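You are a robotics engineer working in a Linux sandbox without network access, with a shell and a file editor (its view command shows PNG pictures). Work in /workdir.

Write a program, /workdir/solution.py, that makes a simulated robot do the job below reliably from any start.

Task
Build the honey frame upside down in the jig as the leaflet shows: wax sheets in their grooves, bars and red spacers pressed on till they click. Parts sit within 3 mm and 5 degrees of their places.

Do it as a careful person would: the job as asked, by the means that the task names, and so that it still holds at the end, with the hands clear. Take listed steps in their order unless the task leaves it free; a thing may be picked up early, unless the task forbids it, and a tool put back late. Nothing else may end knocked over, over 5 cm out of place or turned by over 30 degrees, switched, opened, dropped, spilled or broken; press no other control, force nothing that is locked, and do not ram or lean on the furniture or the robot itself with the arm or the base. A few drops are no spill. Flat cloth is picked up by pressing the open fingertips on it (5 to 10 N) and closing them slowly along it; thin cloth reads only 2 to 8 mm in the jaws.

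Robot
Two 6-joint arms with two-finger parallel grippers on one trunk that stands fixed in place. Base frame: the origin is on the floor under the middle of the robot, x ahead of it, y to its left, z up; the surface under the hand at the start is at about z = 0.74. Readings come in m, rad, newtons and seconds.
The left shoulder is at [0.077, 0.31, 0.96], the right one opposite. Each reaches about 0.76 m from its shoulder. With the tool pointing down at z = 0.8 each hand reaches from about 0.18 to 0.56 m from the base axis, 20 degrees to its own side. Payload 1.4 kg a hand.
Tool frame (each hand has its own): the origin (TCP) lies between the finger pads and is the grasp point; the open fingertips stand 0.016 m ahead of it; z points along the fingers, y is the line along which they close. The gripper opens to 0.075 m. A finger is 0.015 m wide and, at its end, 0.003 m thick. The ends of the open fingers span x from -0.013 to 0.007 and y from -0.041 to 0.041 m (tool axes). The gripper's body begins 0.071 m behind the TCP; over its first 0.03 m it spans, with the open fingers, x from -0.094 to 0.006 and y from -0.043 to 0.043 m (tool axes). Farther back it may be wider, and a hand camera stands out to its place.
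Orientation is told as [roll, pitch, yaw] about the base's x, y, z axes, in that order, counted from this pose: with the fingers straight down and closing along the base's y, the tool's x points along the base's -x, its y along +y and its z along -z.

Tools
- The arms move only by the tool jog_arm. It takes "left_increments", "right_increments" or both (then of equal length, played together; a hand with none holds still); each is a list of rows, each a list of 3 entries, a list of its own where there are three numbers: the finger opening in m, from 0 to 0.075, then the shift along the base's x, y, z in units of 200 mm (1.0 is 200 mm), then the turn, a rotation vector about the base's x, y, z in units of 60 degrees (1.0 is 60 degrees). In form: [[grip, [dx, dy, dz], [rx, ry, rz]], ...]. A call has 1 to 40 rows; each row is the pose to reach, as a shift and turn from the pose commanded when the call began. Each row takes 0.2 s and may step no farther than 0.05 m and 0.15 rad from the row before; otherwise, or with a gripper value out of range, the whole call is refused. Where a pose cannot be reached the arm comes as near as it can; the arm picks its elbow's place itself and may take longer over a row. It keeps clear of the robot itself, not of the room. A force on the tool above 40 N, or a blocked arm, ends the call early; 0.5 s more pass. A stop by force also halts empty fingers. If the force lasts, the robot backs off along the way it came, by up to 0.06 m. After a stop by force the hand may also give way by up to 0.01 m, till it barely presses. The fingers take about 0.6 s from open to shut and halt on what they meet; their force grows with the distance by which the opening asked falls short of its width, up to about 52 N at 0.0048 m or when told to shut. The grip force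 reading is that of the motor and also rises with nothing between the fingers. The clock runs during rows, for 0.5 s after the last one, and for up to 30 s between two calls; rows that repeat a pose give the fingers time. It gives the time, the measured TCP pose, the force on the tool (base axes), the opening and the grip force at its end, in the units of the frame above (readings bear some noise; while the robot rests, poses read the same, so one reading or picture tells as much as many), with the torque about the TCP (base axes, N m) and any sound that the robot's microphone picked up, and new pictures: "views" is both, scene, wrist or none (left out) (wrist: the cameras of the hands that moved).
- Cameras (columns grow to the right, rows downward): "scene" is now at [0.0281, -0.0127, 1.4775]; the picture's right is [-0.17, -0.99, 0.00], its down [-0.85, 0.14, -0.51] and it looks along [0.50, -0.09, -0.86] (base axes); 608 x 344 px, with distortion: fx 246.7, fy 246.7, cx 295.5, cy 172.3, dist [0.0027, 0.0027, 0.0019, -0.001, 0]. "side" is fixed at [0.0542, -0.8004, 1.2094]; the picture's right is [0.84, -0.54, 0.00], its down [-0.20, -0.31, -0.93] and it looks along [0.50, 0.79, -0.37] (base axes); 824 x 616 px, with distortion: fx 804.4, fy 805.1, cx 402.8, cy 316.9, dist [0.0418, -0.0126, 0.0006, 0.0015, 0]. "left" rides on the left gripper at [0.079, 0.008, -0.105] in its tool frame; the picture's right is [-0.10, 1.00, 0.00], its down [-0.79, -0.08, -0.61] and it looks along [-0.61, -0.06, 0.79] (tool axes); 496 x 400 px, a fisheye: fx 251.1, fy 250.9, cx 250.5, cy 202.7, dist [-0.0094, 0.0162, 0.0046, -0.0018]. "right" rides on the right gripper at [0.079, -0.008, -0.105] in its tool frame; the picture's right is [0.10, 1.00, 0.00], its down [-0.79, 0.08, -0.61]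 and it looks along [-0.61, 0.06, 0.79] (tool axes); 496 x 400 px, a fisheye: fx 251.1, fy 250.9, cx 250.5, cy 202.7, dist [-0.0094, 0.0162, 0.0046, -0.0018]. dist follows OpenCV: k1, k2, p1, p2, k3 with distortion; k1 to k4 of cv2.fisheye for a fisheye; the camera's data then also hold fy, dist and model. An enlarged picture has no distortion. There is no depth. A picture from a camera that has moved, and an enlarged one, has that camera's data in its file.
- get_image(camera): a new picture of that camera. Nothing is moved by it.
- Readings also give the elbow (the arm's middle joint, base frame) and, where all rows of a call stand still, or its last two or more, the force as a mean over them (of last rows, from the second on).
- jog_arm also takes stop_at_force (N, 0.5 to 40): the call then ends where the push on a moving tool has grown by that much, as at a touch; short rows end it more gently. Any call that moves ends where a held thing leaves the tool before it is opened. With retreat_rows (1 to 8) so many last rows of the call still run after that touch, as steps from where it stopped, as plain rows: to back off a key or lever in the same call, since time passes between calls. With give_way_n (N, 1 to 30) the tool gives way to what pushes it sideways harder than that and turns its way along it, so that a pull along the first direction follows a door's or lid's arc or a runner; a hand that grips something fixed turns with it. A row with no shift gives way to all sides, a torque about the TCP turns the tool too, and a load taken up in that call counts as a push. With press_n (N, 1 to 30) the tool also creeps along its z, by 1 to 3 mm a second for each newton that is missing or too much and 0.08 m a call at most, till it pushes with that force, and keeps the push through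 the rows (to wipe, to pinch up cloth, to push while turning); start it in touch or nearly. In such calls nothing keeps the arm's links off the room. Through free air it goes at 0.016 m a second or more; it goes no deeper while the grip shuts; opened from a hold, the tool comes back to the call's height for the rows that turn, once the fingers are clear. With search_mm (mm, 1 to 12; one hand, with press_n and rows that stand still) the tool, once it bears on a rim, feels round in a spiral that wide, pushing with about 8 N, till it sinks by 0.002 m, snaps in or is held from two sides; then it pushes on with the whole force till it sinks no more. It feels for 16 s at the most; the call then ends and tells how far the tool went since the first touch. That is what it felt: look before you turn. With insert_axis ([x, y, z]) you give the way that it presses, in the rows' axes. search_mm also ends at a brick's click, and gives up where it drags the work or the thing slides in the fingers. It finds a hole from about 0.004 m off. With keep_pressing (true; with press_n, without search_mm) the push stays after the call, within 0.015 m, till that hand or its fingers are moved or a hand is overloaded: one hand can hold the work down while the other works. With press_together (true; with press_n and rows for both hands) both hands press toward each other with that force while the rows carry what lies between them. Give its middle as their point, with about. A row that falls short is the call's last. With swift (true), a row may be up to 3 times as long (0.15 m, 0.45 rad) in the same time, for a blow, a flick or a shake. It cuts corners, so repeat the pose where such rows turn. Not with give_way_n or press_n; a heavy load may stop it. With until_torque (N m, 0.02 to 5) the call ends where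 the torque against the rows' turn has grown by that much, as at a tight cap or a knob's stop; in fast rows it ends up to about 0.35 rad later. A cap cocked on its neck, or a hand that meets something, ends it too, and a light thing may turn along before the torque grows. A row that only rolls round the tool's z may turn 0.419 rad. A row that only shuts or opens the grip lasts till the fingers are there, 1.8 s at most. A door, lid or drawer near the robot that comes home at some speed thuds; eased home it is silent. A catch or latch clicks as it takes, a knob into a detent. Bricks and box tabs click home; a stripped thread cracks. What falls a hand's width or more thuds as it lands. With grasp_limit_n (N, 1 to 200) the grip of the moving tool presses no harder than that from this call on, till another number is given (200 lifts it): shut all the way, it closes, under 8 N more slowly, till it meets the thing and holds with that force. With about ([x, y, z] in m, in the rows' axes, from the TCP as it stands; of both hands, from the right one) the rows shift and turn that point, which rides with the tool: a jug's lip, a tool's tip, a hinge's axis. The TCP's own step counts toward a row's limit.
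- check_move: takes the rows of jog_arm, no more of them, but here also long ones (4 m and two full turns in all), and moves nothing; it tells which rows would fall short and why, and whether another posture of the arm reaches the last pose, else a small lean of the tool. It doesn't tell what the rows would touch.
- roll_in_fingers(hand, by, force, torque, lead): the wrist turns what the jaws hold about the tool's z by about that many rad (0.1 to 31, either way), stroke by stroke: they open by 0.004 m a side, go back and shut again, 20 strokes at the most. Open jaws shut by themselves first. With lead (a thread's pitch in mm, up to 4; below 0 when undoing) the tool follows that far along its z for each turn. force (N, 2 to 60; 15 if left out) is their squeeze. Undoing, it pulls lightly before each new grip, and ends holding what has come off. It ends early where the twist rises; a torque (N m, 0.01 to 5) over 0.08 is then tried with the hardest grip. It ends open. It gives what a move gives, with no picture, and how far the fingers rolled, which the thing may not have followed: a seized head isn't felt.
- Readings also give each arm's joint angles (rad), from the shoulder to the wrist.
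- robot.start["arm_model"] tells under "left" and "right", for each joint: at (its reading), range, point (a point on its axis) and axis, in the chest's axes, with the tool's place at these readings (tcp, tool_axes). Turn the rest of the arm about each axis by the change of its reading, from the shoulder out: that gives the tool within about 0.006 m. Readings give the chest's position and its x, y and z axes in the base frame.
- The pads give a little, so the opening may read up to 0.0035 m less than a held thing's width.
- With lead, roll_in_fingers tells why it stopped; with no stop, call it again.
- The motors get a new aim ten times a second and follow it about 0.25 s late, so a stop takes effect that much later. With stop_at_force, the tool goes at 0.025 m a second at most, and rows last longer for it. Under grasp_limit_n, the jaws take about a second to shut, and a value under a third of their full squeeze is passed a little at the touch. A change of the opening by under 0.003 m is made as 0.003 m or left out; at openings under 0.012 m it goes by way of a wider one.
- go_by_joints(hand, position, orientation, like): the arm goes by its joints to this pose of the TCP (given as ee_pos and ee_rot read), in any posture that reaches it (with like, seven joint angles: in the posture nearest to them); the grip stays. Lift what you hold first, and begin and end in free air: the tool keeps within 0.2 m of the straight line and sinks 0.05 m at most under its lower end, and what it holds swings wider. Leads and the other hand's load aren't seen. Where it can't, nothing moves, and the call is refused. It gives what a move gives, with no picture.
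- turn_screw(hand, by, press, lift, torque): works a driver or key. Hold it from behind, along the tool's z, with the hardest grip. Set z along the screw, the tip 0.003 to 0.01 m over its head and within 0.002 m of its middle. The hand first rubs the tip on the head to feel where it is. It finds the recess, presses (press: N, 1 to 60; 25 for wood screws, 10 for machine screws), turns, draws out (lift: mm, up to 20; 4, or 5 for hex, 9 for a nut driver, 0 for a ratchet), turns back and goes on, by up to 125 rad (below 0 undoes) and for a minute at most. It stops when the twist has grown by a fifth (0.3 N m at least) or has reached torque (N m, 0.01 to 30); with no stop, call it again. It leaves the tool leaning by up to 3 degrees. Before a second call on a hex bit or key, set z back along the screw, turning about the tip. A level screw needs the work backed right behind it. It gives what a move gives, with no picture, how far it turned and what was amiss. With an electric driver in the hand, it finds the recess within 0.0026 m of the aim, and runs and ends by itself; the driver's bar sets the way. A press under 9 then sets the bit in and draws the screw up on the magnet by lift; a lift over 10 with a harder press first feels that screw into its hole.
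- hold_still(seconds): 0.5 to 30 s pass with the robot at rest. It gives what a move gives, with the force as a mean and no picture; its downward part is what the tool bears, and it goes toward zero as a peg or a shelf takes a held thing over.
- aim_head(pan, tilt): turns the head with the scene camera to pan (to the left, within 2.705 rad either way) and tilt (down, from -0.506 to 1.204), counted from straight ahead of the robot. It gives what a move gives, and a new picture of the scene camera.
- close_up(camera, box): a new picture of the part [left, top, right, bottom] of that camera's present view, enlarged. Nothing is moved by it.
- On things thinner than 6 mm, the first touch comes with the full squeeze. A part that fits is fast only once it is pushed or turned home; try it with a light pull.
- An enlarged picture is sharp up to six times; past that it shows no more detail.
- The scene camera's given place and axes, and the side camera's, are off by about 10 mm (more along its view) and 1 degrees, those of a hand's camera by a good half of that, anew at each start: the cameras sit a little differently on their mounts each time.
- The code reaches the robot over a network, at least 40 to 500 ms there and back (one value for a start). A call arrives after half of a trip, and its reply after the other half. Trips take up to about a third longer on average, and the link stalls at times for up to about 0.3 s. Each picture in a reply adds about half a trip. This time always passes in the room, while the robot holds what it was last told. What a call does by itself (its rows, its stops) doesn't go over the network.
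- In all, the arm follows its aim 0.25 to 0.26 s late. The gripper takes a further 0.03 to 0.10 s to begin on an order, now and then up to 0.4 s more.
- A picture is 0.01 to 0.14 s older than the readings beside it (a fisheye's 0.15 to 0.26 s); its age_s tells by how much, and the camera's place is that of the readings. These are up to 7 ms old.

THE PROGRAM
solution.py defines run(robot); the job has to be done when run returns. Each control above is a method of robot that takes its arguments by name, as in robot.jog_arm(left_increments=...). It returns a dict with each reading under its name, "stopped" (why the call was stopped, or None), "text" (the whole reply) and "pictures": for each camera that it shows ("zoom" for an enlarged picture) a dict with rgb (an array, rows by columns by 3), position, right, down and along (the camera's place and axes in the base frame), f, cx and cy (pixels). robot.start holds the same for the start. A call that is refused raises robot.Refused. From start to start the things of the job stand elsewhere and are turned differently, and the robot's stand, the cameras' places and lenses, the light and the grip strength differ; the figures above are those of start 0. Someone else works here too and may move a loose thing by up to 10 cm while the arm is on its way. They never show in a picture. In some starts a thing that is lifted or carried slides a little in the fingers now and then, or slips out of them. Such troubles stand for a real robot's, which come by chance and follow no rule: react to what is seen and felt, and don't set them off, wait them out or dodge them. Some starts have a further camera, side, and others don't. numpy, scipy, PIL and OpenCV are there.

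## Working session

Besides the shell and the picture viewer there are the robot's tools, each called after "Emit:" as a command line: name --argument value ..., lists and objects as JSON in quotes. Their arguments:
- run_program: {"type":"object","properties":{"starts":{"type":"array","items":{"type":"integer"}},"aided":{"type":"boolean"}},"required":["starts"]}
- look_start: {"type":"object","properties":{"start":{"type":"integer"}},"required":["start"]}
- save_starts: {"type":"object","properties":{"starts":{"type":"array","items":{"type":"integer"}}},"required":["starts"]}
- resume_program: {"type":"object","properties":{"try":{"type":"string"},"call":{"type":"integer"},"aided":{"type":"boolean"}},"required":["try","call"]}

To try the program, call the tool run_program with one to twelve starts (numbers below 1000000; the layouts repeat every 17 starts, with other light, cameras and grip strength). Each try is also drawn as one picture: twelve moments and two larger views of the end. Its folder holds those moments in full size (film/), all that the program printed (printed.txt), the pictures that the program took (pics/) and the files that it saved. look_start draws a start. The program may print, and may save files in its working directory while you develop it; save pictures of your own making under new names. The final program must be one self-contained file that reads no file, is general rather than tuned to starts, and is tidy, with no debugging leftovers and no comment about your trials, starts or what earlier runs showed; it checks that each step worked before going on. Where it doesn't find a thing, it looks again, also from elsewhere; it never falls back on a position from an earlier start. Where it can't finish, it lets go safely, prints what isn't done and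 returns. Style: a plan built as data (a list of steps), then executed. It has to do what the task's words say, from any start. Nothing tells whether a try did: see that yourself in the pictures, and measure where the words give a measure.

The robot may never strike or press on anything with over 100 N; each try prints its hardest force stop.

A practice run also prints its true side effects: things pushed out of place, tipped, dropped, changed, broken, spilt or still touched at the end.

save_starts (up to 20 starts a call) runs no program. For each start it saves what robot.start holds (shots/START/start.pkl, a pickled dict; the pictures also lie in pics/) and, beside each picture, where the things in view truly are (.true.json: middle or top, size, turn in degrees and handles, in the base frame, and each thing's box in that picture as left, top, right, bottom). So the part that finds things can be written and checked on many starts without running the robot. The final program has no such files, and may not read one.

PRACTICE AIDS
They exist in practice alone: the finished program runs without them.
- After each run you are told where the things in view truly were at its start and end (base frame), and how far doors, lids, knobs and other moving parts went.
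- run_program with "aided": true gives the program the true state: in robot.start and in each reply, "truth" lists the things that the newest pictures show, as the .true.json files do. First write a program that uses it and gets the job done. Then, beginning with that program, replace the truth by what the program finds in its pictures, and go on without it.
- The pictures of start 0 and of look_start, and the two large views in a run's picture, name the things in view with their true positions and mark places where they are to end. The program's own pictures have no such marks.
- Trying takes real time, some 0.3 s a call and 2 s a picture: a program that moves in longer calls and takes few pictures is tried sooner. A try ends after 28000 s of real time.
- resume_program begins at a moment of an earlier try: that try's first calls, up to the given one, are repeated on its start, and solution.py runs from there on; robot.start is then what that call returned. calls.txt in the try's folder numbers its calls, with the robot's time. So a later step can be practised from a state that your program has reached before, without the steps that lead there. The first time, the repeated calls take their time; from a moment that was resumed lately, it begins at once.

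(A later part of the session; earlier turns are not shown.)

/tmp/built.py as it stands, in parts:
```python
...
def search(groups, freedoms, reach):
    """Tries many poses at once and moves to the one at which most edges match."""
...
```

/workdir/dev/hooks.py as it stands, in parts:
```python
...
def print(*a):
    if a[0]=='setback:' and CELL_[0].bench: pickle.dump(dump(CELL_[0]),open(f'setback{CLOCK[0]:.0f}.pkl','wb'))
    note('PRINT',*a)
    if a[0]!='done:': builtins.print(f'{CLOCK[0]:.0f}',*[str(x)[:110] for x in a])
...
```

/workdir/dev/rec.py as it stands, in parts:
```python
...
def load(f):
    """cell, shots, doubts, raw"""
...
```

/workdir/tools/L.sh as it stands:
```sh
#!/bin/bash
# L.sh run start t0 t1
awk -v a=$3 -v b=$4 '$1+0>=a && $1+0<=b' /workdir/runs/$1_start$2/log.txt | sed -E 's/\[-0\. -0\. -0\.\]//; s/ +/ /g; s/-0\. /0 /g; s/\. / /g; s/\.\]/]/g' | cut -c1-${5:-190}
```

```bash
cd /workdir; for d in runs/033_start49 runs/033_start52 runs/032_start37 runs/032_start44 runs/028_start38; do grep -n "heard.*pop" $d/log.txt | cut -d: -f1 | while read n; do echo "--- $d $(head -$n $d/log.txt | grep '###' | tail -1 | sed 's/ \+/ /g' | cut -c1-110)"; sed -n "$((n-4)),$((n+4))p" $d/log.txt | sed -E 's/\[-0\. -0\. -0\.\]//; s/ +/ /g; s/-0\. /0 /g; s/\. / /g; s/\.\]/]/g' | cut -c1-130; done; done | head -130
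```

```text
--- runs/033_start49  476.3 ##### wax sheet via [-101.3 -161.9 139.8 -35.2 14.5 131.4] r0.16@[0,-60,88] w2 t35 k0 t5.8
 597.5 steady l [0.8 -0.6 -3.2 0.1 0.3 0 ] miss1.1 w1.4 F[3.5 1.5 1.5] sag [1 -5 -2 3 -2 -0] 5s
 599.7 part [-0.7 88 159.1 0 -0.6 -0.1] w1.4 F[0.8 0.5 0.3]
 602.0 part [-0.2 87.6 153.1 0.2 0.4 0.2] w1.4 F[-3.3 -1 -1.7]
 604.2 part [-2.2 87.9 148.2 0.1 0 -0.3] w1.4 F[-6 -1.7 -3.6]
 606.5 >> heard: pop
 606.5 part [-0.9 87.3 140.4 0 0.6 0 ] w1.4 F[2.2 0.9 1.2]
 608.8 >> heard: snap
 608.8 part [0.6 87.6 136.8 0 -0.2 0.2] w1.4 F[3 -0.4 0.5]
 608.8 == put done purchase 34.3 TRUE [1 88 195] yaw -90.0 tilt 0 est [0.4 87.6 194.8]
--- runs/033_start49  712.3 ##### bottom bar SEAT [0. 0. 150. 0. 0. 0.] l0.79@[0,40,4] w10 t41 k12 t1.3
 816.0 aim_here r [2 0 0 0 -2 0]
 817.8 slide l [0.1 0.9 -2.4 0.5 0 -0.1] miss1.6 w9.2 F[-1.3 0 5.7] push 7
 819.9 slide l [0.7 2.5 -2.9 0.7 -0.1 0.1] miss3.3 w9.2 F[2.4 -1 12.3] push 13
 822.0 slide l [0.4 1.9 -3.8 0.8 0 0 ] miss2.9 w9.2 F[-2.4 -0.2 15.7] push 17
 824.0 >> heard: snap, pop
 824.0 slide l [0.8 2 -4.1 0.9 0.3 -0.1] miss3.2 w9.2 F[-2.9 0.2 16.4] push 21
 826.1 slide l [-0.5 2.6 -4.9 1 0.3 -0.2] miss4.2 w9.2 F[-1.5 0.5 21.9] push 25
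 828.3 slide l [-1.2 3.2 -6.3 1.1 0.4 -0.1] miss5.1 w9.2 F[0.8 -0.6 25.2] push 28
 831.6 slide l [-1.2 3.3 -6.4 1.1 0.4 -0.1] miss5.2 w9.2 F[0.4 0 24.9] push 28
--- runs/033_start52  766.1 ##### bottom bar SEAT [0. 0. 150. 0. 0. 0.] r0.81@[0,-110,11] w10 t45 k6 t1.0
 907.5 travel l 1 [0.32 -0.25 0.34 -0.34 0 0 ] [-2 -7 6 -2 -1 3] w22.4 F[0.2 -1.5 -2.1]
 908.3 aim_here l [0 0 1 -1 0 0]
 910.4 slide r [-0.9 -0.1 -1.6 -0.3 0.2 0.1] miss1.6 w8.9 F[1.8 -0.8 7.2] push 7
 912.4 slide r [-1.3 -1.3 -2.8 -0.6 0.4 0.1] miss2.9 w8.9 F[-2.8 0.4 9.3] push 13
 914.7 >> heard: snap, pop
 914.7 slide r [-1.5 -1.4 -3.3 -0.7 0.3 0 ] miss3.1 w8.9 F[0.5 -0.3 15.2] push 17
 916.9 slide r [-1.9 -2.2 -4.1 -0.9 0.5 0 ] miss4.0 w8.9 F[-1.1 0.4 18.3] push 21
 919.4 slide r [-2.8 -2.1 -5.4 -1 0.8 0 ] miss4.8 w8.9 F[0.2 -0.1 21.6] push 25
 921.6 >> heard: snap
--- runs/033_start52 1100.1 ### press spacer [0. 0. 10.] l1.82@[0,0,12] w37 t30 k0
1133.5 slide l [-3 2.6 -8.1 0.8 2.1 1.7] miss5.9 w36.5 F[3.3 -0.4 14 ] push 21
1136.2 slide l [-5.3 2.4 -9.6 0.9 2.6 1.6] miss7.8 w36.5 F[2.9 -0.4 17.3] push 23
1139.8 >> heard: snap
1139.8 slide l [-6.2 1.9 -10.7 0.9 2.8 1.8] miss8.7 w36.5 F[2.4 -0.1 17.2] push 23
1143.9 >> heard: pop
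1143.9 == press done clicks 4 TRUE [0 190 29] yaw 90.0 tilt 0 est [-0.5 189.5 29.1]
1145.4 jaws l 50 w50.5 F[-0.8 -0.1 -0.1] 0.1
1148.1 slide l [0 -0.7 2.6 -0.1 -0.3 -0.1] miss1.1 w50.5 F[-5.4 0 0.4]
1148.1 == let_go done TRUE [0 190 29] yaw 90.0 tilt 0 est [-0.5 189.5 29.1]
--- runs/032_start37  803.0 ##### bottom bar SEAT [0. 0. 150. 0. 0. 0.] r0.80@[0,-60,4] w10 t37 k12 t1.8
 903.2 slide r [0.2 -0.6 -2.3 -0.6 -0.1 0.2] miss1.7 w9.2 F[-4.1 -0.9 10 ] push 13
 905.2 slide r [1.2 -1.7 -2.7 -0.7 -0.2 0.1] miss2.6 w9.2 F[-1.7 -0.6 14.8] push 17
 907.2 >> heard: snap
 907.2 slide r [0.9 -2 -3.4 -0.8 -0.3 0.1] miss3.0 w9.2 F[-0.8 -0.9 18.4] push 21
 910.1 >> heard: pop
 910.1 == press done clicks 3 TRUE [1 0 155] yaw -90.0 tilt 1 est [1.3 0.6 155 ]
 911.6 >> heard: snap
 911.6 jaws r 23 w23.2 F[2.2 0.2 1.4] 0.1
 914.6 slide r [0.3 0.8 -0.1 0.1 -0.1 0.1] miss0.9 w23.2 F[0.1 0.3 -1.2]
--- runs/032_start44  675.5 ##### bottom bar SEAT [0. 0. 150. 0. 0. 0.] r0.39@[0,-20,10] w10 t30 k0 t1.6
 759.4 travel l 1 [0.32 -0.25 0.34 -0.34 0 0 ] [-1 -4 7 -8 1 -3] w22.3 F[-0.2 -0.8 -0.4]
 761.2 slide r [-0.6 0.7 -1.9 -0.1 0 0 ] miss1.2 w9.0 F[1.7 -0.1 8.1] push 7
 763.2 slide r [-0.9 -0.8 -3 -0.3 0.3 0 ] miss1.9 w9.0 F[-0.5 0.4 10.5] push 13
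 765.2 slide r [-1.2 -0.9 -4 -0.4 0.5 -0.1] miss2.3 w9.0 F[-1.2 -0.1 13.6] push 17
 767.2 >> heard: snap, pop
 767.2 slide r [-1.8 0 -5 -0.4 0.7 0 ] miss2.9 w9.0 F[2.4 0.2 19.2] push 21
 769.4 slide r [-3.3 -1.6 -6.6 -0.5 1.1 0 ] miss4.7 w9.0 F[0.8 -0.1 20.7] push 25
 771.8 slide r [-4.7 -1 -8.4 -0.6 1.3 -0.1] miss5.9 w9.0 F[1.7 0.7 24.7] push 30
 774.6 slide r [-4.8 -1 -8.8 -0.5 1.3 -0.1] miss6.0 w9.0 F[-0.5 0.1 25.6] push 30
--- runs/028_start38  678.0 ##### bottom bar SEAT [0. 0. 150. 0. 0. 0.] r0.70@[0,-110,4] w10 t12 k6 t1.7
 709.3 == grasp done TRUE [141 -19 16] yaw -93.0 tilt 8 est [141.9 -19.2 15 ]
 711.9 slide r [-1 0 -1.3 -0.3 0.2 0 ] miss1.3 w9.4 F[-5.2 -0.7 -1.5]
 711.9 v042 r:0.91/121 d2.0 s:0.81/101 d0.4 s:0.70/131 d0.4 | bottom bar 0.82 0.87/65 [140 -17.8 28.1 -0.7 -8.3 -2.5] mv1.7 f4 t0.
 711.9 == lift done purchase 4.9 TRUE [139 -18 33] yaw -92.0 tilt 8 est [139.3 -17.8 32.9]
 718.2 >> heard: pop
 718.2 travel r 2 [0.2 0.55 -0.21 -0.39 0.21 -1.77] [-1 25 -29 24 -9 3] w9.4 F[4.9 1 0.5]
 721.1 >> heard: snap
 721.1 travel l 1 [-0.82 -0.24 0.84 -1.46 0.66 1.06] [-6 8 -18 0 -4 10] w22.3 F[1.6 -2.1 1.3]
 721.1 v043 l:0.79/116 d3.7 l:0.59/132 d3.7 r:0.94/60 d4.1 s:0.59/302 d1.0 s:0.65/149 d1.0 | bottom bar 0.53 0.74/119 [1.6 -5.2 16
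--- runs/028_start38  678.0 ##### bottom bar SEAT [0. 0. 150. 0. 0. 0.] r0.70@[0,-110,4] w10 t12 k6 t1.7
 762.0 == put done purchase 4.3 TRUE [1 1 155] yaw -90.0 tilt 3 est [0.6 0.9 155.5]
 763.8 slide r [-0.9 -1 -1.7 -0.4 0.4 0.1] miss2.0 w9.4 F[-1.9 -0.5 4.7] push 7
 765.8 slide r [-0.5 -1.9 -2.5 -0.6 0.4 0 ] miss2.7 w9.4 F[1.5 0.8 10.8] push 13
 768.0 slide r [-1 -2.7 -3.9 -0.7 0.5 -0.1] miss3.6 w9.4 F[-0.9 0.6 13.5] push 17
 770.4 >> heard: snap, pop
 770.4 slide r [-1.5 -3.1 -4.8 -1 0.4 -0.1] miss4.5 w9.4 F[0 -0.6 17.3] push 21
 772.8 slide r [-2.5 -3.2 -6.3 -1.1 0.7 -0.1] miss5.4 w9.4 F[0.5 -0.5 21.2] push 25
 775.4 slide r [-3.4 -3.2 -7.9 -1.5 1 -0.1] miss6.7 w9.4 F[3 -0.2 24.8] push 29
 778.0 slide r [-3.2 -5.1 -8.3 -1.8 1 -0.2] miss8.0 w9.4 F[0 0 24] push 29
--- runs/028_start38 1092.9 ##### spacer SEAT [0. -190.3 20.4 0. 0. 0. ] r0.35@[0,1,12] w40 t35 k1 t0.0
1167.0 slide r [-0.6 -4.4 -9 -3.6 1.2 -0.4] miss6.6 w39.4 F[2.9 2.3 23 ] push 25
1170.0 slide r [-0.7 -4.7 -9.8 -4.1 1.6 -0.5] miss7.1 w39.4 F[3.6 2.1 23.7] push 27
1173.0 >> heard: snap
1173.0 slide r [-0.7 -4.8 -10.2 -4.6 1.7 -0.7] miss7.5 w39.4 F[2.6 2.6 24.7] push 27
1178.6 >> heard: pop
1178.6 == press done clicks 5 TRUE [0 -190 32] yaw 91.0 tilt 1 est [0 -191 32.2]
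1180.0 jaws r 53 w53.3 F[-2.3 1.2 0.7] 0.0
1182.7 slide r [-2.1 -0.4 -0.8 0.1 0 0.2] miss2.1 w53.3 F[2.2 -0.2 -1 ]
1182.7 == let_go done TRUE [0 -191 29] yaw 90.0 tilt 0 est [0 -191 32.2]
```

```bash
cd /workdir; bash tools/L.sh 033 52 1066 1100 170 | cut -c1-170; echo ...; bash tools/L.sh 033 52 2295 2330 170; echo; for s in 46 48 49 50 51 53 54 55 56 57; do awk -v s=$s '/#####/{p=$3" "$(NF-4)" "$(NF-2)} /### press/{p="re-"$4" "$(NF-4)" "$(NF-3)" "$(NF-1)} /heard: snap/{f=1;next} f&&/push/{if(p~/spacer/) printf "%s %s %s %s; ", s,p,$(NF-2),$NF; f=0}' runs/033_start$s/log.txt; echo; done
```

```text
1067.6 slide l [1.9 -2.6 0.8 -0.1 -0.3 -0.2] miss3.2 w0.0 F[1.7 -0.1 -0.3]
1067.6 v059 l:0.64/226 d0.7 s:0.74/270 d0.4 | spacer 0.78 0.82/67 [0.7 189.9 21.3 -0.1 -2.3 -179.8] mv1.4 f4 t0.4
1070.4 slide l [0.2 0.1 0 0.2 -0.3 -0.1] miss0.3 w0.0 F[-2.7 1.1 1.5]
1074.1 steady l [1.3 -0.5 0.2 0.1 -0.2 0 ] miss1.4 w0.0 F[1.1 -1.1 0.6] sag [0 -2 0 0 -1 0] 4s
1076.1 slide l [1.1 0.3 -0.4 -0.4 -0.4 0.2] miss1.2 w0.0 F[5 -1.4 2.9]
1077.8 slide l [-1.6 1 -2.1 0.2 0.4 0.2] miss1.9 w0.0 F[-2.5 1.4 6.7] push 7
1079.8 slide l [-2.5 1.9 -4.1 0.5 0.9 0.6] miss3.4 w0.0 F[-1.4 1.3 9 ] push 13
1082.0 slide l [-2.2 1.3 -5.2 0.4 1 0.9] miss3.0 w0.0 F[4.1 -0.9 13.4] push 17
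1084.3 slide l [-3.6 1.4 -6.3 0.6 1.3 1 ] miss4.3 w0.0 F[2.1 0.6 16.7] push 21
1086.8 slide l [-5.5 1.7 -8 0.5 2 1.4] miss6.2 w0.0 F[2.4 -0.1 20.9] push 25
1089.6 slide l [-8.5 2.4 -10.2 0.7 2.9 1.7] miss9.4 w0.0 F[1 -1.8 16.3] push 29
1092.9 slide l [-9.5 2.6 -10.1 0.9 3.1 1.7] miss10.3 w0.0 F[0.7 1.9 26.2] push 29
1097.2 slide l [-4.7 0.1 5.4 -0.6 1.3 0.3] miss5.0 w0.0 F[-1.4 1.1 1 ]
1097.2 == press done clicks 4 
...
2295.0 steady l [-1.9 0.5 -2 0.2 0.7 0.2] miss2.1 w0.0 F[-0.8 0.1 0.3] sag [-1 -5 0 -4 -1 -1] 5s
2297.0 slide l [1.9 -0.7 0.5 0 -0.4 -0.1] miss2.0 w0.0 F[1 0.5 1.3]
2308.1 steady l [-0.9 0.3 -2.6 0 0.1 -0.2] miss1.3 w0.0 F[1 0.6 -0.8] sag [0 -2 1 -1 -1 -0] 11s
2309.9 slide l [3.2 0.4 0.1 0 -0.6 0 ] miss3.3 w0.0 F[-2.2 0.7 1.8]
2311.6 slide l [0.2 1.3 -2.2 0.2 0.1 0.2] miss1.4 w0.0 F[0.8 -1 5.1] push 7
2313.7 slide l [-0.2 -0.1 -4.1 0.4 0.3 0.4] miss1.2 w0.0 F[3.7 -0.7 10.2] push 13
2315.8 slide l [-0.3 0.3 -5.4 0.3 0.5 0.9] miss1.7 w0.0 F[4.3 -1.8 12.1] push 17
2318.1 slide l [-1.4 0 -7 0.3 0.8 1.1] miss2.5 w0.0 F[2.9 -0.1 15.9] push 21
2320.6 >> heard: snap
2320.6 slide l [-1.9 0.5 -8.5 0.3 1.4 1.7] miss3.2 w0.0 F[2.6 -0.5 18.5] push 25
2324.1 slide l [-0.3 -1.2 4.3 -0.7 0.1 0.6] miss1.8 w0.0 F[2 0.2 0.5]
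2324.1 == press done clicks 6 
2326.5 slide l [0.5 -0.3 -1.1 0 -0.2 -0.3] miss0.6 w0.0 F[4 -0.8 -1.2]
2327.8 jaws l 0 w0.0 F[4.1 -0.9 -0.7] 25.9
2329.0 jaws r 23 w23.2 F[-0.1 0.1 -0.1] 0.1
2329.0 off l start [0 11 16] 17 29

46 spacer l0.33@[0,0,12] t35 ] 21; 46 spacer r0.32@[0,0,12] t35 19.3] 21; 
48 spacer l1.17@[0,0,12] t50 18.7] 22; 48 spacer r0.82@[0,0,12] t35 15.9] 21; 
49 spacer l0.31@[0,0,12] t35 6.6] 7; 49 spacer l0.31@[0,0,12] t35 14.5] 17; 49 spacer r0.80@[0,0,12] t30 14.5] 17; 
50 spacer l0.56@[0,0,12] t50 16.4] 21; 50 spacer r0.30@[0,0,12] t35 18.9] 21; 
51 spacer l0.76@[0,0,12] t50 18.4] 21; 51 spacer r0.32@[0,0,12] t35 16.9] 21; 
53 spacer l0.31@[0,0,12] t35 17.1] 21; 53 spacer r0.33@[0,0,12] t35 24.3] 26; 
54 spacer l0.43@[0,0,12] t50 12.8] 17; 54 spacer r0.33@[0,0,12] t35 17.4] 21; 
55 spacer l1.15@[0,0,12] t30 19.5] 22; 55 spacer r0.33@[0,0,12] t35 17.4] 21; 
56 spacer l0.65@[0,0,12] t50 ] 25; 56 spacer r0.84@[0,0,12] t30 12.6] 17; 
57 spacer l0.40@[0,0,12] t50 14.1] 17; 57 spacer r0.31@[0,0,12] t35 ] 21; 
```

```bash
cd /workdir; python3 - <<'E'
import json,glob
for s in range(17):
    seen={}
    for f in glob.glob(f'/workdir/shots/{s}/pics/*.true.json'):
        for th in json.load(open(f))['things']:
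            if 'bottom' in th['name']: seen=th
    print(s,{k:v for k,v in seen.items() if k not in('box','name')})
E
bash tools/L.sh 033 52 766 900 200 | grep -E "==|###|>>| v0"; for s in 46 48 49 50 51 52 53 54 55 56 57; do grep -A200 "##### bottom" runs/033_start$s/log.txt | grep -E "== (grasp|lift|press)" | head -3 | grep -o "tilt [0-9]*" | tr '\n' ' '; echo; done
```

```text
0 {'centre': [0.605, -0.03, 0.755], 'size': [0.356, 0.01, 0.01], 'yaw': -90.0, 'tilt': 0, 'foot_top_z': [0.75, 0.76]}
1 {'centre': [0.653, -0.107, 0.745], 'size': [0.356, 0.01, 0.01], 'yaw': -103.0, 'tilt': 90, 'foot_top_z': [0.74, 0.75]}
2 {'centre': [0.605, 0.02, 0.755], 'size': [0.356, 0.01, 0.01], 'yaw': -90.0, 'tilt': 0, 'foot_top_z': [0.75, 0.76]}
3 {'centre': [0.606, -0.028, 0.755], 'size': [0.356, 0.01, 0.01], 'yaw': -90.0, 'tilt': 0, 'foot_top_z': [0.75, 0.76]}
4 {'centre': [0.607, -0.049, 0.755], 'size': [0.356, 0.01, 0.01], 'yaw': -92.0, 'tilt': 0, 'foot_top_z': [0.75, 0.76]}
5 {'centre': [0.609, 0.058, 0.755], 'size': [0.356, 0.01, 0.01], 'yaw': -91.0, 'tilt': 0, 'foot_top_z': [0.75, 0.76]}
6 {'centre': [0.632, -0.05, 0.745], 'size': [0.356, 0.01, 0.01], 'yaw': -89.0, 'tilt': 0, 'foot_top_z': [0.74, 0.75]}
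7 {'centre': [0.551, -0.081, 0.745], 'size': [0.356, 0.01, 0.01], 'yaw': -88.0, 'tilt': 0, 'foot_top_z': [0.74, 0.75]}
8 {'centre': [0.566, 0.007, 0.745], 'size': [0.356, 0.01, 0.01], 'yaw': -97.0, 'tilt': 0, 'foot_top_z': [0.74, 0.75]}
9 {'centre': [0.585, -0.047, 0.752], 'size': [0.356, 0.01, 0.01], 'yaw': -72.0, 'tilt': 2, 'foot_top_z': [0.74, 0.764]}
10 {'centre': [0.555, -0.092, 0.745], 'size': [0.356, 0.01, 0.01], 'yaw': -86.0, 'tilt': 0, 'foot_top_z': [0.74, 0.75]}
11 {'centre': [0.605, -0.13, 0.755], 'size': [0.356, 0.01, 0.01], 'yaw': -90.0, 'tilt': 0, 'foot_top_z': [0.75, 0.76]}
12 {'centre': [0.605, -0.029, 0.755], 'size': [0.356, 0.01, 0.01], 'yaw': -90.0, 'tilt': 0, 'foot_top_z': [0.75, 0.76]}
13 {'centre': [0.605, -0.03, 0.755], 'size': [0.356, 0.01, 0.01], 'yaw': -90.0, 'tilt': 0, 'foot_top_z': [0.75, 0.76]}
14 {'centre': [0.547, -0.061, 0.745], 'size': [0.356, 0.01, 0.01], 'yaw': -97.0, 'tilt': 0, 'foot_top_z': [0.74, 0.75]}
15 {'centre': [0.605, 0.07, 0.755], 'size': [0.356, 0.01, 0.01], 'yaw': -90.0, 'tilt': 0, 'foot_top_z': [0.75, 0.76]}
16 {'centre': [0.63, -0.016, 0.745], 'size': [0.356, 0.01, 0.01], 'yaw': -90.0, 'tilt': 0, 'foot_top_z': [0.74, 0.75]}
 766.1 == let_go done TRUE [1 -86 90] yaw 90.0 tilt 0 est [0.7 -86.4 90 ]
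 766.1 v042 l:0.63/261 d2.3 r:0.81/75 d0.7 s:0.85/196 d0.6 | wax sheet 0.58 0.68/22 [0.2 -86.7 32.5 0 -0.4 179.9] mv0.6 f5 t0.7
 766.1 ##### bottom bar SEAT [0 0 150 0 0 0] r0.81@[0,-110,11] w10 t45 k6 t1.0
 783.8 v043 r:0.80/148 d1.3 s:0.76/256 d0.9 s:0.73/211 d0.9 | bottom bar 0.18 0.75/82 [192.4 -33.9 0 0.3 -0.7 -13 ] mv8.1 f12 t1.5
 788.0 v044 r:0.76/128 d1.0 s:0.74/247 d0.2 s:0.72/211 d0.2 | bottom bar 0.18 0.77/97 [191.1 -37.6 0.6 0 -0.8 -13.3] mv4.0 f12 t1.5
 808.0 == grasp done TRUE [180 -85 5] yaw -104.0 tilt 86 est [191 -37.6 5.5]
 810.6 v045 r:0.77/98 d1.0 s:0.76/219 d0.0 s:0.73/203 d0.0 | bottom bar 0.36 0.79/102 [192.5 -39 16.6 -0.7 -6.2 -13.8] mv2.2 f16 t1.8
 810.6 == lift done purchase 4.9 TRUE [181 -84 21] yaw -104.0 tilt 85 est [192 -38.9 21.4]
 831.0 v046 l:0.62/65 d0.7 l:0.76/45 d0.7 l:0.59/55 d0.7 r:0.55/181 d1.3 s:0.79/256 d0.4 s:0.74/94 d0.4 | bottom bar 0.13 0.57/103 [0.5 -16.4 185.1 -0.7 -0.1 -0.2] mv15.2 f30 t6.2 stray bottom bar 8
 840.7 v047 l:0.68/89 d0.7 l:0.74/57 d0.7 l:0.60/89 d0.7 r:0.55/174 d1.1 s:0.68/290 d0.3 s:0.79/102 d0.3 | bottom bar 0.14 0.62/118 [1.8 -2.5 174.6 -0.3 -0.4 -0.1] mv1.8 f30 t6.7
 852.3 v048 l:0.68/130 d0.5 l:0.75/94 d0.5 l:0.60/139 d0.5 r:0.67/142 d0.4 s:0.71/295 d0.1 s:0.74/99 d0.1 | bottom bar 0.21 0.69/134 [0 -5.8 163.8 0 -0.5 0.3] mv5.9 f20 t4.6 stray bottom bar 3
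 869.3 v049 l:0.68/132 d0.8 l:0.75/87 d0.8 l:0.60/139 d0.8 r:0.78/121 d0.9 s:0.67/295 d0.1 s:0.72/101 d0.1 | bottom bar 0.17 0.72/134 [-0.2 -14.9 163.9 0 -0.8 -0.1] mv15.3 f20 t4.5 stray bottom bar 8
 882.4 v050 l:0.66/139 d0.5 l:0.72/102 d0.5 l:0.60/151 d0.5 r:0.89/98 d0.5 s:0.67/296 d0.2 s:0.73/103 d0.2 | bottom bar 0.75 0.79/133 [-0.7 -9.9 161.9 -0.1 -0.3 0 ] mv9.6 f10 t2.5 stray bottom bar 3
tilt 11 tilt 11 tilt 0 
tilt 0 tilt 1 tilt 1 
tilt 12 tilt 11 tilt 0 
tilt 18 tilt 18 tilt 4 
tilt 14 tilt 13 tilt 3 
tilt 86 tilt 85 tilt 92 
tilt 14 tilt 13 tilt 2 
tilt 13 tilt 14 tilt 1 
tilt 13 tilt 13 tilt 2 
tilt 12 tilt 12 tilt 0 
tilt 16 tilt 15 tilt 2 
```

```bash
cd /workdir; python3 - <<'E'
import re,glob,collections,numpy as np
R=collections.defaultdict(list)
for d in sorted(glob.glob('runs/03[23]_start*')+glob.glob('runs/028_start*')):
    st=None
    for l in open(d+'/log.txt'):
        if '#####' in l: st='appr'
        elif 'grasp done' in l: st='lift'
        elif 'lift done' in l: st='line'
        elif 'put done' in l: st='after'
        elif 'PRINT' in l: st=None
        m=re.search(r'\| (\w+ ?\w*) (NOT )?(\d\.\d\d) \d',l)
        if m and st and ' v' in l[:10]: R[m.group(1).replace(' NOT',''),st].append((float(m.group(3)),d[5:].replace('start',''),l.split()[1]))
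for k in sorted(R):
    v=sorted(R[k]); print(k,len(v),np.percentile([x[0] for x in v],[5,25,50]).round(2),' '.join(f'{a:.2f}:{b}/{c}' for a,b,c in v[:5]))
E
```

```text
('bottom bar', 'after') 8 [0.64 0.7  0.76] 0.63:033_50/v048 0.66:032_35/v083 0.71:028_38/v046 0.74:032_35/v085 0.77:032_35/v084
('bottom bar', 'appr') 42 [0.76 0.84 0.87] 0.18:033_52/v043 0.18:033_52/v044 0.76:032_43/v040 0.79:028_38/v041 0.81:028_37/v058
('bottom bar', 'lift') 50 [0.58 0.75 0.82] 0.36:033_52/v045 0.56:028_38/v050 0.57:033_52/v076 0.59:032_35/v087 0.66:032_35/v088
('bottom bar', 'line') 68 [0.29 0.59 0.67] 0.13:033_52/v046 0.14:033_52/v047 0.17:033_52/v049 0.21:033_52/v048 0.43:032_35/v082
('side bar', 'after') 28 [0.3  0.49 0.53] 0.15:028_44/v022 0.29:033_56/v016 0.32:028_39/v018 0.41:028_42/v018 0.44:033_56/v017
('side bar', 'appr') 149 [0.35 0.48 0.58] 0.04:028_37/v027 0.10:028_43/v039 0.16:032_38/v056 0.27:028_35/v015 0.29:028_39/v020
('side bar', 'lift') 121 [0.25 0.39 0.48] 0.17:032_35/v071 0.20:033_48/v019 0.22:032_40/v026 0.23:028_40/v025 0.24:028_39/v026
('side bar', 'line') 277 [0.25 0.47 0.55] 0.15:028_43/v034 0.16:028_43/v037 0.16:028_43/v038 0.17:028_43/v035 0.19:028_41/v022
('spacer', 'after') 42 [0.63 0.71 0.76] 0.60:032_37/v072 0.60:033_48/v060 0.63:033_51/v056 0.64:028_34/v050 0.65:033_52/v056
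('spacer', 'appr') 199 [0.44 0.56 0.68] 0.00:033_48/v061 0.01:028_39/v049 0.01:028_41/v040 0.02:028_42/v055 0.35:033_51/v051
('spacer', 'lift') 83 [0.47 0.66 0.73] 0.31:033_54/v051 0.38:032_37/v053 0.44:028_37/v063 0.46:028_43/v069 0.47:033_51/v053
('spacer', 'line') 204 [0.42 0.57 0.63] 0.35:033_48/v054 0.35:033_48/v059 0.36:032_40/v054 0.39:028_40/v058 0.39:033_48/v051
('top bar', 'after') 30 [0.61 0.67 0.7 ] 0.57:028_35/v010 0.59:032_35/v015 0.64:028_37/v026 0.66:033_52/v011 0.67:028_44/v010
('top bar', 'appr') 42 [0.64 0.76 0.81] 0.62:032_35/v011 0.64:028_40/v006 0.64:032_35/v010 0.66:028_35/v006 0.67:032_35/v006
('top bar', 'lift') 32 [0.65 0.72 0.75] 0.59:032_35/v012 0.65:028_35/v007 0.65:028_36/v007 0.66:032_35/v008 0.67:033_57/v008
('top bar', 'line') 68 [0.53 0.6  0.65] 0.45:028_36/v008 0.48:028_36/v009 0.50:028_43/v009 0.52:032_35/v014 0.54:028_35/v009
('wax sheet', 'after') 52 [0.53 0.57 0.62] 0.41:028_45/v039 0.50:028_41/v029 0.52:028_39/v035 0.53:032_43/v033 0.53:033_53/v041
('wax sheet', 'appr') 70 [0.45 0.5  0.53] 0.39:028_34/v028 0.43:033_51/v026 0.44:033_48/v030 0.45:028_40/v028 0.45:032_35/v034
('wax sheet', 'lift') 57 [0.53 0.63 0.72] 0.00:033_52/v122 0.50:033_51/v027 0.51:033_48/v032 0.53:032_35/v036 0.53:032_37/v033
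('wax sheet', 'line') 142 [0.56 0.74 0.78] 0.29:032_35/v054 0.29:032_35/v065 0.37:032_35/v064 0.37:032_35/v066 0.40:032_35/v053
```

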